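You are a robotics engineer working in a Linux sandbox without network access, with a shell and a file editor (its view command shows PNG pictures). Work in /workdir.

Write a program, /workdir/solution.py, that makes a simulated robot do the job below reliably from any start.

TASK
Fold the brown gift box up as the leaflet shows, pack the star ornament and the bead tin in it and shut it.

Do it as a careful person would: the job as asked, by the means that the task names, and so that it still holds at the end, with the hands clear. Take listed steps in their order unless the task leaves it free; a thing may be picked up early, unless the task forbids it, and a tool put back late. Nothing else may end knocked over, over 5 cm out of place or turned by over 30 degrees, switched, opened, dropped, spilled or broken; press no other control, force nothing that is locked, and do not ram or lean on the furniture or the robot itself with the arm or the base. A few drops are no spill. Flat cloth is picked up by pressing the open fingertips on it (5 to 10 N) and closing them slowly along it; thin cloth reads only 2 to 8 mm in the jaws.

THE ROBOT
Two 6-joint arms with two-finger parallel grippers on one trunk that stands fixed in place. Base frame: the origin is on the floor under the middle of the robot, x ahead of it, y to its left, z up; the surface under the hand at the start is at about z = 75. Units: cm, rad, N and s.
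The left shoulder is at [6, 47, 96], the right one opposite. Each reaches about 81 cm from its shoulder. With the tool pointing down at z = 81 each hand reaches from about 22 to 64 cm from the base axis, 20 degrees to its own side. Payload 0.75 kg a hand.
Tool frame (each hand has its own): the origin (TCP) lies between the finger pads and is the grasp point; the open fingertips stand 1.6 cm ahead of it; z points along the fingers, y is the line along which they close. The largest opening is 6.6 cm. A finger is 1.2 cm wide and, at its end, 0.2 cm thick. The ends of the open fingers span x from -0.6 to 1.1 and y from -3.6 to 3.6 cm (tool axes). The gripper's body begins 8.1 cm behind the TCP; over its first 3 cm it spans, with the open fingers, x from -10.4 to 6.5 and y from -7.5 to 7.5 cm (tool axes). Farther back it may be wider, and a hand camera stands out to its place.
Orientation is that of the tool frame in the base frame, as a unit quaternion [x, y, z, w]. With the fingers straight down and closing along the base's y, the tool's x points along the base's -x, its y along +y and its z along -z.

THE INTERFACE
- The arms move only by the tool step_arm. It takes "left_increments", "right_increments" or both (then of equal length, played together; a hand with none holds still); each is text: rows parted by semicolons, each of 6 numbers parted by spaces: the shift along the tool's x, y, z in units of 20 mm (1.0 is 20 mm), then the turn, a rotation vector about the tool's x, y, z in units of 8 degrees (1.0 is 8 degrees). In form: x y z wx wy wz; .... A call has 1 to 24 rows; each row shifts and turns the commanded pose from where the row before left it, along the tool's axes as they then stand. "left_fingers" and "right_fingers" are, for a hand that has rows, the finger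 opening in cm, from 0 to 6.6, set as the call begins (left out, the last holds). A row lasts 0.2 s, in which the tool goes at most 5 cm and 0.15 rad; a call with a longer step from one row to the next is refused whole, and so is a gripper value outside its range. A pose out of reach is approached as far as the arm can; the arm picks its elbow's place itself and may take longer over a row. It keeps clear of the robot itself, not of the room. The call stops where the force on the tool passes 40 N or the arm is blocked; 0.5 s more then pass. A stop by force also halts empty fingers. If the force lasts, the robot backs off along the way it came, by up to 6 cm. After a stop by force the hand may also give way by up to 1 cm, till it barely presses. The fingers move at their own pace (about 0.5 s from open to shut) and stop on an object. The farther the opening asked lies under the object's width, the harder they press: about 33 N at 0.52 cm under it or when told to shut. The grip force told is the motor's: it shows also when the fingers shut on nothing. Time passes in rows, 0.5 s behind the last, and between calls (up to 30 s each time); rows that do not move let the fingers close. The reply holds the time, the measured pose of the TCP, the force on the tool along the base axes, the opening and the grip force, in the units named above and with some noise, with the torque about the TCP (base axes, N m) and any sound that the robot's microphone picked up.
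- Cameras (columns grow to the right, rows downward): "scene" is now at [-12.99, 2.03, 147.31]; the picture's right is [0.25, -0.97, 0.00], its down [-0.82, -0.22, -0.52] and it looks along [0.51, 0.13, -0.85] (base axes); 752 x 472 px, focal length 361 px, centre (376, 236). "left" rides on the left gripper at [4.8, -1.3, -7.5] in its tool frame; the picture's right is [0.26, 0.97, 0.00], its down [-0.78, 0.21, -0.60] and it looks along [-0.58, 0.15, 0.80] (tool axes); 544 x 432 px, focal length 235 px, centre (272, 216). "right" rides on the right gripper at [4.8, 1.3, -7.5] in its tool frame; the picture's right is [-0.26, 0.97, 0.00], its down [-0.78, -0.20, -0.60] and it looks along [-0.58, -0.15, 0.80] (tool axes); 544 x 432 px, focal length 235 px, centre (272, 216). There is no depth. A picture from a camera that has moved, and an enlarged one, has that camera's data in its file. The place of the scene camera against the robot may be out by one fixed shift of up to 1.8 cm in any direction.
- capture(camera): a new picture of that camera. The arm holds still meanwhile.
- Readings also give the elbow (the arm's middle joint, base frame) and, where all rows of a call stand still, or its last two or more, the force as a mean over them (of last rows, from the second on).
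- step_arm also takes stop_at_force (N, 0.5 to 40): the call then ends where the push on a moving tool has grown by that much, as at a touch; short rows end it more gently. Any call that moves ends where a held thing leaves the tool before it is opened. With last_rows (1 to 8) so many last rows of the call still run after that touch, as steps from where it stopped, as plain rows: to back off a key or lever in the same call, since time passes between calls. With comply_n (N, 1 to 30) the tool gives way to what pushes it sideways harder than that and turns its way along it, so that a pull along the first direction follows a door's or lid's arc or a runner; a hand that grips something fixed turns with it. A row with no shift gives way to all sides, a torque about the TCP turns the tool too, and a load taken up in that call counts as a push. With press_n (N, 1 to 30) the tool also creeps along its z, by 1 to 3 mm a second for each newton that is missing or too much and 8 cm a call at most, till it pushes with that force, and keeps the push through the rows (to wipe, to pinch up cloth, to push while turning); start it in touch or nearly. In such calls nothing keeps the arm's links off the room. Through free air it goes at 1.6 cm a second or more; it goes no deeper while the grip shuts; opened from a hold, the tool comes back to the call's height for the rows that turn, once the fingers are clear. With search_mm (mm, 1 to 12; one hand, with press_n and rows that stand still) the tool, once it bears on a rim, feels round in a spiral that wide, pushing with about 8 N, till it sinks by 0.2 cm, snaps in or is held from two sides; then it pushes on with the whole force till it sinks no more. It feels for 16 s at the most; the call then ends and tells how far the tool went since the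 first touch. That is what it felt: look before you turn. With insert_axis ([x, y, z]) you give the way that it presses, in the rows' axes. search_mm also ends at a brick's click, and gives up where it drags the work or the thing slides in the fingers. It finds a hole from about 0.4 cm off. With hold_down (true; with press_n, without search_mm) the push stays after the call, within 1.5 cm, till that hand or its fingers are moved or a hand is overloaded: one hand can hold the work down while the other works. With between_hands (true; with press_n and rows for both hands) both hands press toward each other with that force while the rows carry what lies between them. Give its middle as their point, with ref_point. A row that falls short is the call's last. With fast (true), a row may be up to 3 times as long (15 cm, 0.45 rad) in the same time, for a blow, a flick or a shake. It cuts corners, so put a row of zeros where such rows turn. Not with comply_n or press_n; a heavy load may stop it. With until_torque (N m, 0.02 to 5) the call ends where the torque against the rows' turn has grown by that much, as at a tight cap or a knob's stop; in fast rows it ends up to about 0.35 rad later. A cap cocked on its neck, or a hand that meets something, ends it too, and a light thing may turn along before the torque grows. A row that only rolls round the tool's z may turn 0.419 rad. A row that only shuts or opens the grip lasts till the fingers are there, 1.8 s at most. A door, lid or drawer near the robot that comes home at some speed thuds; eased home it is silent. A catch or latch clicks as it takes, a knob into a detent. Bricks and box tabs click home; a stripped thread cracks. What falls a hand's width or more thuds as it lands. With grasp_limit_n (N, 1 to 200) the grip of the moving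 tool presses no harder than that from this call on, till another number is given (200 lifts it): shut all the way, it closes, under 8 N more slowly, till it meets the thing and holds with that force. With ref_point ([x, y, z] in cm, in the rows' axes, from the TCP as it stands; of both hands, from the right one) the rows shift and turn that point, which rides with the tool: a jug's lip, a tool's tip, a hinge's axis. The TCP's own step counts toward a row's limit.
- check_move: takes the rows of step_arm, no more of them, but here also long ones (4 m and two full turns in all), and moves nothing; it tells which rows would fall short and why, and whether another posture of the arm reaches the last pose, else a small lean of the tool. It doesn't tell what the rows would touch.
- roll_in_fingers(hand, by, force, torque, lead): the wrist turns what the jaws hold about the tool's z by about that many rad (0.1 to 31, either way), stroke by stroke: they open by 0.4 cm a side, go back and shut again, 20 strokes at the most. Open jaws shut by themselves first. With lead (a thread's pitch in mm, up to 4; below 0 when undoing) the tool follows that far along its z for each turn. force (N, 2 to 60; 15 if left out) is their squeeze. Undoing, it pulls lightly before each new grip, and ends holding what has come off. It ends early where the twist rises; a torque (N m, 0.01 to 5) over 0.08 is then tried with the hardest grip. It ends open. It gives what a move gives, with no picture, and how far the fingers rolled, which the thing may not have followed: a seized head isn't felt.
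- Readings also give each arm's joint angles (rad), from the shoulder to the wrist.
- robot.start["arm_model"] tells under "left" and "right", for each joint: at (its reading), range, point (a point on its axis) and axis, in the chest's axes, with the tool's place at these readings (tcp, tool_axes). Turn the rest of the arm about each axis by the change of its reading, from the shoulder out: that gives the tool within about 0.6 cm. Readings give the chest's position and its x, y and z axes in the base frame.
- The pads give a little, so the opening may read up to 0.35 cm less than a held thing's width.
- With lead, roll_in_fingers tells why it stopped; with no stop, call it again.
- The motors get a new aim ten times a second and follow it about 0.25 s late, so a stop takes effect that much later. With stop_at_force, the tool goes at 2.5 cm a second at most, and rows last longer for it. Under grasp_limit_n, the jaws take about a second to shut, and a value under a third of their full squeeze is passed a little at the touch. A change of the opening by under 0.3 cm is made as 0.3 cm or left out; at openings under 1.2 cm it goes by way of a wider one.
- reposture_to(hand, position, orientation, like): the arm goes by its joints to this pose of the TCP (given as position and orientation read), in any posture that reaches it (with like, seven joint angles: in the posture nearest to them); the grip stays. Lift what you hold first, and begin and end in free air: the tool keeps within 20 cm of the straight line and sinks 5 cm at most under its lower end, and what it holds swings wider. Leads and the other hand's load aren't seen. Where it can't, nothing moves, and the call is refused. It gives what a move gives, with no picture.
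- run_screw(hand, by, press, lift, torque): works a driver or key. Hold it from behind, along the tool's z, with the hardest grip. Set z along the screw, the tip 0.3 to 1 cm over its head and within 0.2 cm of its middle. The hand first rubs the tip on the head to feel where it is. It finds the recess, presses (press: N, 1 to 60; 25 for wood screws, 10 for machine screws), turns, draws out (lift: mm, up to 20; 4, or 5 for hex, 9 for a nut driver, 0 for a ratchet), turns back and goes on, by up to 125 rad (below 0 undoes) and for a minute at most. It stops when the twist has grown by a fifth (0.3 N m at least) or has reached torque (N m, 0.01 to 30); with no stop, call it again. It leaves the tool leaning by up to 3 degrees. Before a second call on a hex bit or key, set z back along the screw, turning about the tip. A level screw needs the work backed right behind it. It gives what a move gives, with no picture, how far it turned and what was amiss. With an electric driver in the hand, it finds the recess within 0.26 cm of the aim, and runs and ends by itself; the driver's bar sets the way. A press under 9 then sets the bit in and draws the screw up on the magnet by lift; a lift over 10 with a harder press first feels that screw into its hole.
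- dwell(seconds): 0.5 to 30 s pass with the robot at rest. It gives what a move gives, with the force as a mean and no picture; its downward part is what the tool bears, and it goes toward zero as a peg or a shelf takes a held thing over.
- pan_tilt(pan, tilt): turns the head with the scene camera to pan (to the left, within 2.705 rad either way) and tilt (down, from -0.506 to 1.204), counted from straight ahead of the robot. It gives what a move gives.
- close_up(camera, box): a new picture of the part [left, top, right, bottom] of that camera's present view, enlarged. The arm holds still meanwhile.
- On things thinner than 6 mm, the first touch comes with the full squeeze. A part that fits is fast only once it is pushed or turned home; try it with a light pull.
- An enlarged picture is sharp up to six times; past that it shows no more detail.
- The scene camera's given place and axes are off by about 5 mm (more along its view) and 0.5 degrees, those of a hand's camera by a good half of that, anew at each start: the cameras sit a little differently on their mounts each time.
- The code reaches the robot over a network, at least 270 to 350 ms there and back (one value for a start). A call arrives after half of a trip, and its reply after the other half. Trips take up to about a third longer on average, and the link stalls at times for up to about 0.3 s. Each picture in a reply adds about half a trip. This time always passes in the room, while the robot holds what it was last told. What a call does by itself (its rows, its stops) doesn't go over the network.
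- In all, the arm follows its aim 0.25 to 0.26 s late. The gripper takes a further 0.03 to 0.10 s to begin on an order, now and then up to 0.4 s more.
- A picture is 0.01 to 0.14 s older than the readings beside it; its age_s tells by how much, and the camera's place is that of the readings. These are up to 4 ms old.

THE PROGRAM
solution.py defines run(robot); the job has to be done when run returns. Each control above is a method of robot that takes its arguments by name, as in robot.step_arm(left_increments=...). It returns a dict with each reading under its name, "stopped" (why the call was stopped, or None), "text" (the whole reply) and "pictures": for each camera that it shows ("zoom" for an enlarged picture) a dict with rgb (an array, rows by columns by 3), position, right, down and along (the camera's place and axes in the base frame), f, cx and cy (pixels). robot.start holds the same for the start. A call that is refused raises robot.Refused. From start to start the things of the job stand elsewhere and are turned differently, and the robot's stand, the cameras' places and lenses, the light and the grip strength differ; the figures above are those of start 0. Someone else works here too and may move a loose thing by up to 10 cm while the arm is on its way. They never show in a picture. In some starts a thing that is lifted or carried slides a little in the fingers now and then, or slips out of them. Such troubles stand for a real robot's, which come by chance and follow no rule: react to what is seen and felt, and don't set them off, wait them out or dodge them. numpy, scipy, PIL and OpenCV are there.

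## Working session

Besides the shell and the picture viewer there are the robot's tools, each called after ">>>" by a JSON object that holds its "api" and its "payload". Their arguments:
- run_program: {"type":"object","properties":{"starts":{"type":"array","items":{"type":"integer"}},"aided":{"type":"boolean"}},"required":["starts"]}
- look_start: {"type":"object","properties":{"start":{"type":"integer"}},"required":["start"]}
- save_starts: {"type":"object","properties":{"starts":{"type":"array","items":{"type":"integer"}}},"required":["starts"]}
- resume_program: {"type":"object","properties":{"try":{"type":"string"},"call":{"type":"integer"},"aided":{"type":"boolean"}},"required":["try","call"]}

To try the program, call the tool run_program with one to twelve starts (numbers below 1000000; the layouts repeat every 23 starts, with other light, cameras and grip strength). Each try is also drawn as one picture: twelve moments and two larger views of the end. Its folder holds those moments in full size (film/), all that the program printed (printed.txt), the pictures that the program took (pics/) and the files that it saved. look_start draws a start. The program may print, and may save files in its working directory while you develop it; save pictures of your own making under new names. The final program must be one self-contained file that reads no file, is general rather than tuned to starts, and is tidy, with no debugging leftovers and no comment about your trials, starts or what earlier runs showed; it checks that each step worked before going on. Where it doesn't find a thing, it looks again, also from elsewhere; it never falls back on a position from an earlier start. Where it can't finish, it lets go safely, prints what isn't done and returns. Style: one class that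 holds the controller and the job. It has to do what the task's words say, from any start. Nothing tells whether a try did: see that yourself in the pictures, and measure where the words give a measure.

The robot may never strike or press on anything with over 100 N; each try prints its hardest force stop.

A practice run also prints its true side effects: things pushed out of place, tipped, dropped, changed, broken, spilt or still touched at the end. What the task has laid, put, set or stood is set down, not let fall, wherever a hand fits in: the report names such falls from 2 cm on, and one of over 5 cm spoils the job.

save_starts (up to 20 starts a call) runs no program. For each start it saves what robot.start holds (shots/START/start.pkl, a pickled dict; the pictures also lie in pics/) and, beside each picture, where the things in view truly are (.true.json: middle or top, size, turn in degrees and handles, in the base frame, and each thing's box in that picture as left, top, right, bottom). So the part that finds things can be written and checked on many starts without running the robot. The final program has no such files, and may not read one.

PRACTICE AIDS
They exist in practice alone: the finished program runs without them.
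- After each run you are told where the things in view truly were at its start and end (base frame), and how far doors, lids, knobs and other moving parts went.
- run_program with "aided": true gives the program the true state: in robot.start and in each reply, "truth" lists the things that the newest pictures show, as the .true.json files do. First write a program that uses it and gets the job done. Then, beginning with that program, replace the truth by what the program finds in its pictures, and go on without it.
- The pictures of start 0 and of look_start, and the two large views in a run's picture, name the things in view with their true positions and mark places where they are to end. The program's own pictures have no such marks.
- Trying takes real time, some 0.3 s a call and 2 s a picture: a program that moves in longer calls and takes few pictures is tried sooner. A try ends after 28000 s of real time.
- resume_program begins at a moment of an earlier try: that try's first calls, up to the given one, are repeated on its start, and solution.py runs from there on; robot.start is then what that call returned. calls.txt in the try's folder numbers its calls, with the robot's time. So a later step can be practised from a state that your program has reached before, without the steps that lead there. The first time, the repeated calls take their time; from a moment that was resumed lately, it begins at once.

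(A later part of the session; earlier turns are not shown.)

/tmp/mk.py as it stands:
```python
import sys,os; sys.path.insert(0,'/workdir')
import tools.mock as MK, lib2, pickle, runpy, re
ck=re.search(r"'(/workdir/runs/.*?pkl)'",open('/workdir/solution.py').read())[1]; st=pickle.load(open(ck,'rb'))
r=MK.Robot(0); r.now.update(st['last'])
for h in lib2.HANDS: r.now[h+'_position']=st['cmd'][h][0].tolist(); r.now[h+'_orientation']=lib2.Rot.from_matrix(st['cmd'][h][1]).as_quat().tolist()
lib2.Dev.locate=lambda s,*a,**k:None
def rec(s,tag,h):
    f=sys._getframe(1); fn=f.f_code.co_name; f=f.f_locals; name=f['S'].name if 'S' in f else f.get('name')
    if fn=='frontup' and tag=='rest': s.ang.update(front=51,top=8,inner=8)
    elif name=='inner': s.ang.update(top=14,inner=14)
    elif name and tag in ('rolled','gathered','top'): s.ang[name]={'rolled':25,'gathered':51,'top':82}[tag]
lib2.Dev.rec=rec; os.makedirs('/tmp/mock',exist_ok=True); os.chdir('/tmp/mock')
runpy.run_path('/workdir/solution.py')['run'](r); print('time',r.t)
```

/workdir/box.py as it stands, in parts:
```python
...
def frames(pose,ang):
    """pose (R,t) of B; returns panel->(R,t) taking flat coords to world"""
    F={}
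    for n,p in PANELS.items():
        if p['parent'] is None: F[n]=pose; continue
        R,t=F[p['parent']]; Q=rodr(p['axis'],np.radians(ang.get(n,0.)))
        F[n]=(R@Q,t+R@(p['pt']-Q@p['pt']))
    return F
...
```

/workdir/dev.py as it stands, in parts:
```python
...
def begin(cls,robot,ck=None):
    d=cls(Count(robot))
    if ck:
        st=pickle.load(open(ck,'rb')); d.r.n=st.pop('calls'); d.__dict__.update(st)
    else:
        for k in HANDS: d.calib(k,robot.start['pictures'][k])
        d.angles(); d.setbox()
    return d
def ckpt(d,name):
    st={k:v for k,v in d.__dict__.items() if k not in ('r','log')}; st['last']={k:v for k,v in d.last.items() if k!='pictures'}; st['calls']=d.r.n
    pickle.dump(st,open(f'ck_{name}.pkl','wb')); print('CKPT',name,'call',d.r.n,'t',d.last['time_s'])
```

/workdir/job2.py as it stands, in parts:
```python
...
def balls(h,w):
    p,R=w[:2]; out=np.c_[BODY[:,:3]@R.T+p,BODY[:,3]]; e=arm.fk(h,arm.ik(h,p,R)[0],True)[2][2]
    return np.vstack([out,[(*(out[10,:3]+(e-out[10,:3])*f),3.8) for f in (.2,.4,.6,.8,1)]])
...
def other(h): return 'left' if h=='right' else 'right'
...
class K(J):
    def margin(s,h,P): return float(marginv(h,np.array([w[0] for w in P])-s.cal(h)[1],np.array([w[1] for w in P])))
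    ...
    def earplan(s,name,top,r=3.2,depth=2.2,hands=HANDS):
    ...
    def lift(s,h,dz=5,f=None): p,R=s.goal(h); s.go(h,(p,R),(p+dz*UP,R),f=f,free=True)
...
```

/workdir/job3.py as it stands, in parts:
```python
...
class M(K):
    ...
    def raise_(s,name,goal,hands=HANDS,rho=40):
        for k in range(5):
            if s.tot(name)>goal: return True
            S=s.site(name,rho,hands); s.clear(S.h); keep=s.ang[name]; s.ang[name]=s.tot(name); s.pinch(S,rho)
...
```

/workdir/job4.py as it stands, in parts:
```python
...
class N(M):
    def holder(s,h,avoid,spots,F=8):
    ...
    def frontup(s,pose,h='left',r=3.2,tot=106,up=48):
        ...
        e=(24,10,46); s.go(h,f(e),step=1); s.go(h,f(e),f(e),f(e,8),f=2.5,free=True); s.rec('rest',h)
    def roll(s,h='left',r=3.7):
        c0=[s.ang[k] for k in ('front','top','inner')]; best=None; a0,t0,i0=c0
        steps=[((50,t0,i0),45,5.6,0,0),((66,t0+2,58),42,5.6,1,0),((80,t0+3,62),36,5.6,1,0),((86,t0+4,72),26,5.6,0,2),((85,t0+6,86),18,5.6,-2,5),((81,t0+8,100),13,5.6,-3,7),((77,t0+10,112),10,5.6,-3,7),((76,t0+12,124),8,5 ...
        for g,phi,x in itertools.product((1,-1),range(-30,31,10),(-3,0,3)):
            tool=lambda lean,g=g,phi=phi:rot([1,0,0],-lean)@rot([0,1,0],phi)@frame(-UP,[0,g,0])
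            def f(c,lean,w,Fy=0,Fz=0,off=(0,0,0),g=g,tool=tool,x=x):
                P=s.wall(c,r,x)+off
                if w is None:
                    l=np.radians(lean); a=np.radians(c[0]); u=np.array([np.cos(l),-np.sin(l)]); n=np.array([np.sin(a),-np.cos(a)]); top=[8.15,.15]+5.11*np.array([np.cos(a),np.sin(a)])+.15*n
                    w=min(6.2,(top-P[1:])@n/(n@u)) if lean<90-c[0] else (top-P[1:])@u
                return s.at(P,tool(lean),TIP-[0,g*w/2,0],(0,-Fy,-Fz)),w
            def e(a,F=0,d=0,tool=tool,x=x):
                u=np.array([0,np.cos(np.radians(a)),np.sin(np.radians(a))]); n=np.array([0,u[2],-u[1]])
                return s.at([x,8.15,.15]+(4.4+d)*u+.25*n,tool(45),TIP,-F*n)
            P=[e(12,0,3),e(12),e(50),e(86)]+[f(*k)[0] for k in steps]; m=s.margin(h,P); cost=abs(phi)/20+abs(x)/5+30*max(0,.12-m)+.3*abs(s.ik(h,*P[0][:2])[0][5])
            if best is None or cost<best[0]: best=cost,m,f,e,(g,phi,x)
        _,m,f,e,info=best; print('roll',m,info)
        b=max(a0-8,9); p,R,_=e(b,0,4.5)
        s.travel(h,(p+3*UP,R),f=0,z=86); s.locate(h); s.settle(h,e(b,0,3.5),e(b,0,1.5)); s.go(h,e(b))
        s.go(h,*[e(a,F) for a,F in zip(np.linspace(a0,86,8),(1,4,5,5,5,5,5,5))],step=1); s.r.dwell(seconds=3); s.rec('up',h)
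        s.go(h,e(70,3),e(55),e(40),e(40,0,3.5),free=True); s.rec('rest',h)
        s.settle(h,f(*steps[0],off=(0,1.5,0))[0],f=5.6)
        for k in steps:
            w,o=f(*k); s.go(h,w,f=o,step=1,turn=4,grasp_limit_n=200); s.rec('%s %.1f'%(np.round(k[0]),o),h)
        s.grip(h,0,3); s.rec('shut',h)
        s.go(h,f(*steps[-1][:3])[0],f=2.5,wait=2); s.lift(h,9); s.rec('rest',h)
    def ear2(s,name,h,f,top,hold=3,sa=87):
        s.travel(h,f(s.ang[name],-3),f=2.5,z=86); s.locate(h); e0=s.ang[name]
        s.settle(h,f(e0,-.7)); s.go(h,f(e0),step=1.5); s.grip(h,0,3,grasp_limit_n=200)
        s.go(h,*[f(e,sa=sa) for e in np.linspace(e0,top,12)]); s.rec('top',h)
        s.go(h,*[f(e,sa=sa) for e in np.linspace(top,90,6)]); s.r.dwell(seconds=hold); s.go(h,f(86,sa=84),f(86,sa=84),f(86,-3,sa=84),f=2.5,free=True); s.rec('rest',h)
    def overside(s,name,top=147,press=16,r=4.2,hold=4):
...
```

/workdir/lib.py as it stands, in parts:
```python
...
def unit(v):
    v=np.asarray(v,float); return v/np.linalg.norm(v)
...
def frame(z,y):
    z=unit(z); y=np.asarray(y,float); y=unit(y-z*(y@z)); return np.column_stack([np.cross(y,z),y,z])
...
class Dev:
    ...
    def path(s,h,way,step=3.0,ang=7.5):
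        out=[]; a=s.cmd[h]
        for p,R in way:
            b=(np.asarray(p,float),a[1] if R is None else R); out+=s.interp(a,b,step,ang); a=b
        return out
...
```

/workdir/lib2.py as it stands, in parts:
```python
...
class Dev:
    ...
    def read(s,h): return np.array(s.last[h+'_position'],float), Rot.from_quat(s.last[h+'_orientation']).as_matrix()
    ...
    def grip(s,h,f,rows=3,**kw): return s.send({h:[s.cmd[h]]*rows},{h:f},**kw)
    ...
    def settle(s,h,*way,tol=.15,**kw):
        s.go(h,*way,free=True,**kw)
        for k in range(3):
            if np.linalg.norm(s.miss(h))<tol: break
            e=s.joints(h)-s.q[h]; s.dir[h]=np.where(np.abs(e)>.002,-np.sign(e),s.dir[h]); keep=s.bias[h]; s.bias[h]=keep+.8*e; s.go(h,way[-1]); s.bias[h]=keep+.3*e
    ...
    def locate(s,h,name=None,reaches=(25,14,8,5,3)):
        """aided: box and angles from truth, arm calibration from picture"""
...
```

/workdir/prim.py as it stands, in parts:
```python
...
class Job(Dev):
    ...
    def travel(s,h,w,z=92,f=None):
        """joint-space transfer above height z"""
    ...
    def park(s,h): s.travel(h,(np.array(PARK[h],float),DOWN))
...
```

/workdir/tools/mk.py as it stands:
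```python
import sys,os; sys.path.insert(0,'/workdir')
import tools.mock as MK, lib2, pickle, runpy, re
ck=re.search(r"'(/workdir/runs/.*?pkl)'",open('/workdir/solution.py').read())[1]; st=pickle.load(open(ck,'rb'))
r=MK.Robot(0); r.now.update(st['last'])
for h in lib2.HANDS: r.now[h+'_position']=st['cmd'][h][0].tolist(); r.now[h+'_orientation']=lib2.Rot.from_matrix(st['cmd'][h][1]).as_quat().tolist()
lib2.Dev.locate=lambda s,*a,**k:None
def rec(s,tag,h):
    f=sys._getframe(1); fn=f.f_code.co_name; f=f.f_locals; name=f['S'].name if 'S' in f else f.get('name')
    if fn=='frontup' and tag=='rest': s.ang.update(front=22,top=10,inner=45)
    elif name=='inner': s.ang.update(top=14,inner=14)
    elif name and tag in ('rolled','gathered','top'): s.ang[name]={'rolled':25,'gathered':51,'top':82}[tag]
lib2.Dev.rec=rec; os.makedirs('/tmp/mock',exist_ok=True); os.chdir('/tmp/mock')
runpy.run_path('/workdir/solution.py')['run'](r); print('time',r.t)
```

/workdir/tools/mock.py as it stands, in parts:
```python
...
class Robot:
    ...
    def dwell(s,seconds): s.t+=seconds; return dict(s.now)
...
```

```bash
cd /workdir
cat > solution.py <<'E'
import sys; sys.path.insert(0,'/workdir')
from job4 import *
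def run(robot):
    s=begin(N,robot,'/workdir/runs/042_start0/ck_over.pkl')
    name='sideR'; h='left'; gx=-1; g=1; pos=5; phi=-7
    z=(-gx*np.cos(np.radians(phi)),np.sin(np.radians(phi))); r=4.0
    def f(a,r=r,F=0,w=0):
        p,R,F=s.on(name,{name:a},(gx*(7.65+r),pos),z,g,(0,0,-F),{name:min(a,133)})
        return p-R[:,1]*g*w/2,R,F
    a0=s.ang[name]
    s.settle(h,f(a0,5.8)); s.go(h,f(a0),step=1.5); s.grip(h,0,3,grasp_limit_n=200)
    s.go(h,*[f(a) for a in np.linspace(a0,133,7)],f(134,F=8)); s.rec('133',h)
    print(f(134)[1][:,1],f(134,w=1)[0]-f(134)[0])
    s.go(h,f(136,F=9,w=1.2),f=1.2,wait=2); s.rec('open',h)
    for a,F in ((142,9),(148,9),(154,9),(154,15)):
        s.go(h,f(a,F=F,w=1.2),wait=2); s.rec('%d %d'%(a,F),h)
    s.r.dwell(seconds=4)
    s.go(h,f(136,F=5,w=1.2),*[f(a,w=1.2) for a in np.linspace(125,90,5)],f(90,8),free=True); s.rec('rest',h)
E
python tools/mk.py 2>&1| grep -v taken| tail -3
```

```text
[ 0.69  0.24 -0.68] [-0.35 -0.12  0.34]
time 25.65
```

```bash
cd /workdir; sed -i 's/return p-R\[:,1\]\*g\*w\/2/return p+R[:,1]*g*(w\/2-.15*(w>0))/' solution.py; python tools/mk.py 2>&1| grep -v taken| tail -3
```

```text
[ 0.69  0.24 -0.68] [ 0.24  0.08 -0.24]
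time 25.65
```

>>> {"api": "resume_program", "payload": {"try": "042_start0", "call": 116, "aided": true}}

```text
start 0: the program ran to its end; ended at 267 s after 20 calls; force stops 0; side effects: none; picture: runs/045_start0/film.png
truly, at the start (base frame, cm): brown gift box middle [42.7, -3.7, 75.1], turned 168.0 degrees; star ornament middle [35.1, 19.8, 76.4], turned -58.0 degrees; brown gift box inside top [42.7, -3.9, 75.3], turned 168.0 degrees; bead tin middle [43.7, 23.2, 76.4], turned -68.0 degrees; brown gift box right back ear middle [30.6, -12.1, 75.1], turned to 0.0 degrees (shut 90.0, open 0.0); ornament board middle [39.5, 21.5, 75.3], turned -68.0 degrees; brown gift box right side middle [32.7, -1.6, 75.1], turned to -0.0 degrees (shut 90.0, open 0.0); brown gift box right front ear middle [35.0, 8.9, 75.1], turned to -0.0 degrees (shut 90.0, open 0.0); brown gift box back wall middle [40.5, -14.2, 75.1], turned to -0.0 degrees (shut 90.0, open 0.0); brown gift box inner wall middle [46.1, 12.4, 75.1], turned to 0.0 degrees (shut 90.0, open 0.0); brown gift box right lid wing middle [29.4, -22.6, 75.1], turned to 0.0 degrees (shut 90.0, open 0.0); brown gift box wall top middle [45.5, 9.6, 75.1], turned to -0.0 degrees (shut 90.0, open 0.0); brown gift box front wall middle [44.9, 6.8, 75.1], turned to -0.0 degrees (shut 90.0, open 0.0); folded yellow t-shirt middle [40.0, 41.5, 78.1], turned -89.0 degrees; brown gift box lid middle [38.4, -24.2, 75.1], turned to 0.0 degrees (shut 90.0, open 0.0); folded red t-shirt middle [41.0, 41.9, 76.0], turned -91.0 degrees
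truly, at the end (base frame, cm): brown gift box middle [38.3, -5.5, 75.1], turned -164.0 degrees; star ornament middle [35.0, 20.0, 76.4], turned -60.0 degrees; brown gift box inside top [38.3, -5.7, 75.3], turned -164.0 degrees; bead tin middle [43.7, 23.2, 76.4], turned -70.0 degrees; brown gift box right side middle [30.5, -7.8, 77.7], turned to 80.3 degrees (shut 90.0, open 0.0); brown gift box right front ear middle [27.3, 2.5, 77.6], turned to -3.5 degrees (shut 90.0, open 0.0); brown gift box front wall middle [35.3, 4.8, 75.2], turned to 0.1 degrees (shut 90.0, open 0.0); brown gift box wall top middle [34.5, 7.6, 75.2], turned to -0.0 degrees (shut 90.0, open 0.0); brown gift box right back ear middle [33.3, -18.1, 77.6], turned to -3.8 degrees (shut 90.0, open 0.0); brown gift box inner wall middle [33.7, 10.3, 75.2], turned to -0.0 degrees (shut 90.0, open 0.0); brown gift box left side middle [46.2, -3.2, 77.6], turned to 75.3 degrees (shut 90.0, open 0.0); brown gift box left front ear middle [43.3, 7.1, 77.6], turned to -1.1 degrees (shut 90.0, open 0.0); brown gift box back wall middle [41.3, -15.8, 75.1], turned to -0.0 degrees (shut 90.0, open 0.0); brown gift box left back ear middle [49.3, -13.4, 77.6], turned to -1.1 degrees (shut 90.0, open 0.0); brown gift box right lid wing middle [35.4, -28.5, 75.2], turned to 0.9 degrees (shut 90.0, open 0.0); brown gift box lid middle [44.1, -25.6, 75.1], turned to 0.0 degrees (shut 90.0, open 0.0)
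truly, parts that move: brown gift box right back ear turns from 90 (shut) to 0 (open) degrees: 0 at the start, -16.7 to 0 on the way, -3.8 at the end; brown gift box right side turns from 90 (shut) to 0 (open) degrees: -0 at the start, -0 to 143.8 on the way, 80.3 at the end; brown gift box right front ear turns from 90 (shut) to 0 (open) degrees: -0 at the start, -16.4 to -0 on the way, -3.5 at the end; brown gift box back wall turns from 90 (shut) to 0 (open) degrees: -0 at the start, -0.3 to 0.3 on the way, -0 at the end; brown gift box inner wall turns from 90 (shut) to 0 (open) degrees: 0 at the start, 0 to 0 on the way, -0 at the end; brown gift box right lid wing turns from 90 (shut) to 0 (open) degrees: 0 at the start, 0 to 1 on the way, 0.9 at the end; brown gift box wall top turns from 90 (shut) to 0 (open) degrees: -0 at the start, -0 to -0 on the way, -0 at the end; brown gift box front wall turns from 90 (shut) to 0 (open) degrees: -0 at the start, -0 to 0.4 on the way, 0.1 at the end
133 box [36.6, -5.5, 75.2] -161.0 0 sideL=80 fearL=-1 bearL=-1 sideR=132 fearR=-1 bearR=-1 op 0.2 32.6 miss [ 0.22 -0.14  0.2 ]
[ 0.69  0.24 -0.68] [ 0.24  0.08 -0.24]
open box [36.6, -5.5, 75.1] -161.0 0 sideL=80 fearL=-1 bearL=-1 sideR=136 fearR=-2 bearR=-2 op 1.25 2.0 miss [-0.3   0.2  -0.54]
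142 9 box [36.6, -5.5, 75.1] -161.0 0 sideL=80 fearL=-1 bearL=-1 sideR=137 fearR=-3 bearR=-3 op 1.25 2.3 miss [-0.64  0.12 -0.35]
148 9 box [36.7, -5.5, 75.1] -161.0 0 sideL=80 fearL=-1 bearL=-1 sideR=138 fearR=-5 bearR=-5 op 1.29 2.9 miss [-0.8  0.1 -0.1]
154 9 box [36.8, -5.6, 75.1] -161.0 0 sideL=79 fearL=-1 bearL=-1 sideR=140 fearR=-7 bearR=-7 op 1.29 4.8 miss [-0.98 -0.05  0.15]
154 15 box [36.8, -5.6, 75.1] -161.0 0 sideL=76 fearL=-1 bearL=-1 sideR=142 fearR=-11 bearR=-12 op 1.36 5.8 miss [-0.96  0.06 -0.01]
rest box [38.3, -5.5, 75.1] -164.0 0 sideL=75 fearL=-1 bearL=-1 sideR=80 fearR=-4 bearR=-4 op 1.17 0.0 miss [-0.05  0.02  0.13]
```

```bash
cd /workdir
python - <<'E'
s=open('/workdir/job4.py').read()
s=s.replace("""s.go(h,*[f(e,sa=sa) for e in np.linspace(e0,top,12)]); s.rec('top',h)
        s.go(h,*[f(e,sa=sa) for e in np.linspace(top,90,6)]); s.r.dwell(seconds=hold); s.go(h,f(86,sa=84),f(86,sa=84),f(86,-3,sa=84),f=2.5,free=True); s.rec('rest',h)""",
"""s.go(h,*[f(e,sa=sa) for e in np.linspace(e0,top,12)]); s.r.dwell(seconds=hold)
        s.go(h,*[f(e,sa=sa) for e in np.linspace(top,88,6)]); s.go(h,f(86,sa=84),f(86,sa=84),f(86,-3,sa=84),f=2.5,free=True); s.rec('rest',h)""").replace("top,hold=3,sa=87","top,hold=4,sa=86")
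i=s.index("        steps=[((50,t0"); j=s.index("\n",i)
s=s[:i]+"        steps=[((50,t0,i0),45,5.6,0,0),((66,t0+2,58),42,5.6,1,0),((80,t0+3,64),34,5.6,1,1),((85,t0+5,78),24,5.6,0,2),((86,t0+7,95),15,5.4,0,4),((86,t0+8,112),9,None,0,4),((87,t0+10,128),4,None,0,3),((88,t0+14,140),0,None,0,2),((89,55,118),0,None,0,2),((90,90,90),0,None,0,0)]"+s[j:]
s=s.replace("def roll(s,h='left',r=3.7):","def roll(s,stage,h='left',r=3.7):")
s=s.replace("""        b=max(a0-8,9); p,R,_=e(b,0,4.5)
        s.travel(h,(p+3*UP,R),f=0,z=86); s.locate(h); s.settle(h,e(b,0,3.5),e(b,0,1.5)); s.go(h,e(b))
        s.go(h,*[e(a,F) for a,F in zip(np.linspace(a0,86,8),(1,4,5,5,5,5,5,5))],step=1); s.r.dwell(seconds=3); s.rec('up',h)
        s.go(h,e(70,3),e(55),e(40),e(40,0,3.5),free=True); s.rec('rest',h)
""","""        if stage==1:
            b=max(a0-8,9); p,R,_=e(b,0,4.5)
            s.travel(h,(p+3*UP,R),f=0,z=86); s.locate(h); s.settle(h,e(b,0,3.5),e(b,0,1.5)); s.go(h,e(b))
            s.go(h,*[e(a,F) for a,F in zip(np.linspace(a0,86,8),(1,4,5,5,5,5,5,5))],step=1); s.r.dwell(seconds=3); s.rec('up',h)
            s.go(h,e(70,3),e(55),e(40),e(40,0,3.5),free=True); s.rec('rest',h); return
""")
s+='''    def upright(s,h='right',F=10):
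        def spots(ang,k):
            Fr=BX.frames((np.eye(3),np.zeros(3)),ang)
            return [Fr['bear'+n][0]@[g*(11.55+k[i]),-13.52+1.92*k[i],.15]+Fr['bear'+n][1] for i,(n,g) in enumerate((('L',1),('R',-1)))]
        def fit():
            k=np.zeros(2)
            for it in range(6): k=np.clip(k+(3.4-np.abs(np.array(spots(s.ang,k))[:,0]))/2,0,1)
            return k
        def pose(side,g,lean,dz=0,F=0):
            a,b=spots({**s.ang,**({} if side is None else dict(sideL=side,sideR=side))},fit()); u=unit(a-b)
            return s.at((a+b)/2+dz*UP,rot(u,lean)@frame(-UP,g*u),TIP,(0,0,-F)),np.linalg.norm(a-b)-.2
        best=None; left=balls('left',s.at([0,7.8,1.6],DOWN,TIP))
        for g,lean in itertools.product((1,-1),(0,5,10,15,20)):
            w=pose(90,g,lean)[0]; m=s.margin(h,[w,pose(None,g,lean,4)[0]]); c=gap(balls(h,w),left); cost=lean/20+30*max(0,.12-m)+max(0,3-c)
            if best is None or cost<best[0]: best=cost,g,lean,m,c
        _,g,lean,m,c=best; print('upright',best,fit())
        s.travel(h,pose(None,g,lean,4)[0],f=6.6,z=86); s.locate(h,'up0'); s.settle(h,pose(None,g,lean,.8)[0]); s.rec('over',h)
        s.go(h,pose(None,g,lean)[0],pose(None,g,lean,F=4)[0],step=.4); s.rec('on',h)
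        for side in (84,88,91):
            w,o=pose(side,g,lean,F=5); s.go(h,w,f=o,wait=1,grasp_limit_n=200); s.rec('side %d %.1f'%(side,o),h)
        s.go(h,pose(91,g,lean,F=F)[0]); s.rec('pressed',h)
'''
open('/workdir/job4.py','w').write(s)
E
cat > solution.py <<'E'
import sys; sys.path.insert(0,'/workdir')
from job4 import *
def run(robot):
    d=begin(N,robot,'/workdir/runs/035_start0/ck_sides.pkl')
    for pair,spots in ((('bearR','bearL'),[(x,y) for x in (0,-5,5) for y in (11,16)]),(('fearR','fearL'),[(x,y) for x in (0,-5,5) for y in (-16,-22)])):
        h='right' if pair[0][0]=='b' else 'left'
        if h=='left': d.raise_('inner',22); ckpt(d,'inner')
        P=[d.earplan(n,147,hands=[h]) for n in pair]
        for k in HANDS: d.park(k)
        d.holder(other(h),np.vstack([p[2] for p in P]),spots)
        for n,p in zip(pair,P): d.ear2(n,p[0],p[1],147)
        d.lift(other(h)); d.park(other(h)); ckpt(d,pair[0][:4])
    d.frontup((36,-7,15)); ckpt(d,'front')
    d.roll(1); d.lift('right',7); ckpt(d,'front2')
    d.upright(); ckpt(d,'upright')
    d.roll(2); ckpt(d,'rolled')
E
python tools/mk.py 2>&1| grep -v taken| tail -12
```

```text
  File "/workdir/lib2.py", line 80, in move
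    ok=s.send({h:s.commands(h,p+[p[-1]]*wait) for h,p in plans.items()},fingers,**kw)
  File "/workdir/lib2.py", line 68, in send
    s.last=s.r.step_arm(**a)
           ~~~~~~~~~~~~^^^^^
  File "/workdir/dev.py", line 7, in g
    def g(**a): s.n+=1; return f(**a)
                               ~^^^^^
  File "/workdir/tools/mock.py", line 19, in step_arm
    if h+'_fingers' in a: assert 0<=a[h+'_fingers']<=6.6; s.now[h+'_opening']=max(.2,a[h+'_fingers'])
                                 ^^^^^^^^^^^^^^^^^^^^^^^
AssertionError
```

```bash
cd /workdir; ls; cat solution.py
```

```text
__pycache__
arm.py
box.py
dev.py
job.py
job2.py
job3.py
job4.py
kin.py
lib.py
lib2.py
m.png
pics
prim.py
runs
shots
solution.py
start0
tools
vk.py
import sys; sys.path.insert(0,'/workdir')
from job4 import *
def run(robot):
    d=begin(N,robot,'/workdir/runs/035_start0/ck_sides.pkl')
    for pair,spots in ((('bearR','bearL'),[(x,y) for x in (0,-5,5) for y in (11,16)]),(('fearR','fearL'),[(x,y) for x in (0,-5,5) for y in (-16,-22)])):
        h='right' if pair[0][0]=='b' else 'left'
        if h=='left': d.raise_('inner',22); ckpt(d,'inner')
        P=[d.earplan(n,147,hands=[h]) for n in pair]
        for k in HANDS: d.park(k)
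        d.holder(other(h),np.vstack([p[2] for p in P]),spots)
        for n,p in zip(pair,P): d.ear2(n,p[0],p[1],147)
        d.lift(other(h)); d.park(other(h)); ckpt(d,pair[0][:4])
    d.frontup((36,-7,15)); ckpt(d,'front')
    d.roll(1); d.lift('right',7); ckpt(d,'front2')
    d.upright(); ckpt(d,'upright')
    d.roll(2); ckpt(d,'rolled')
```

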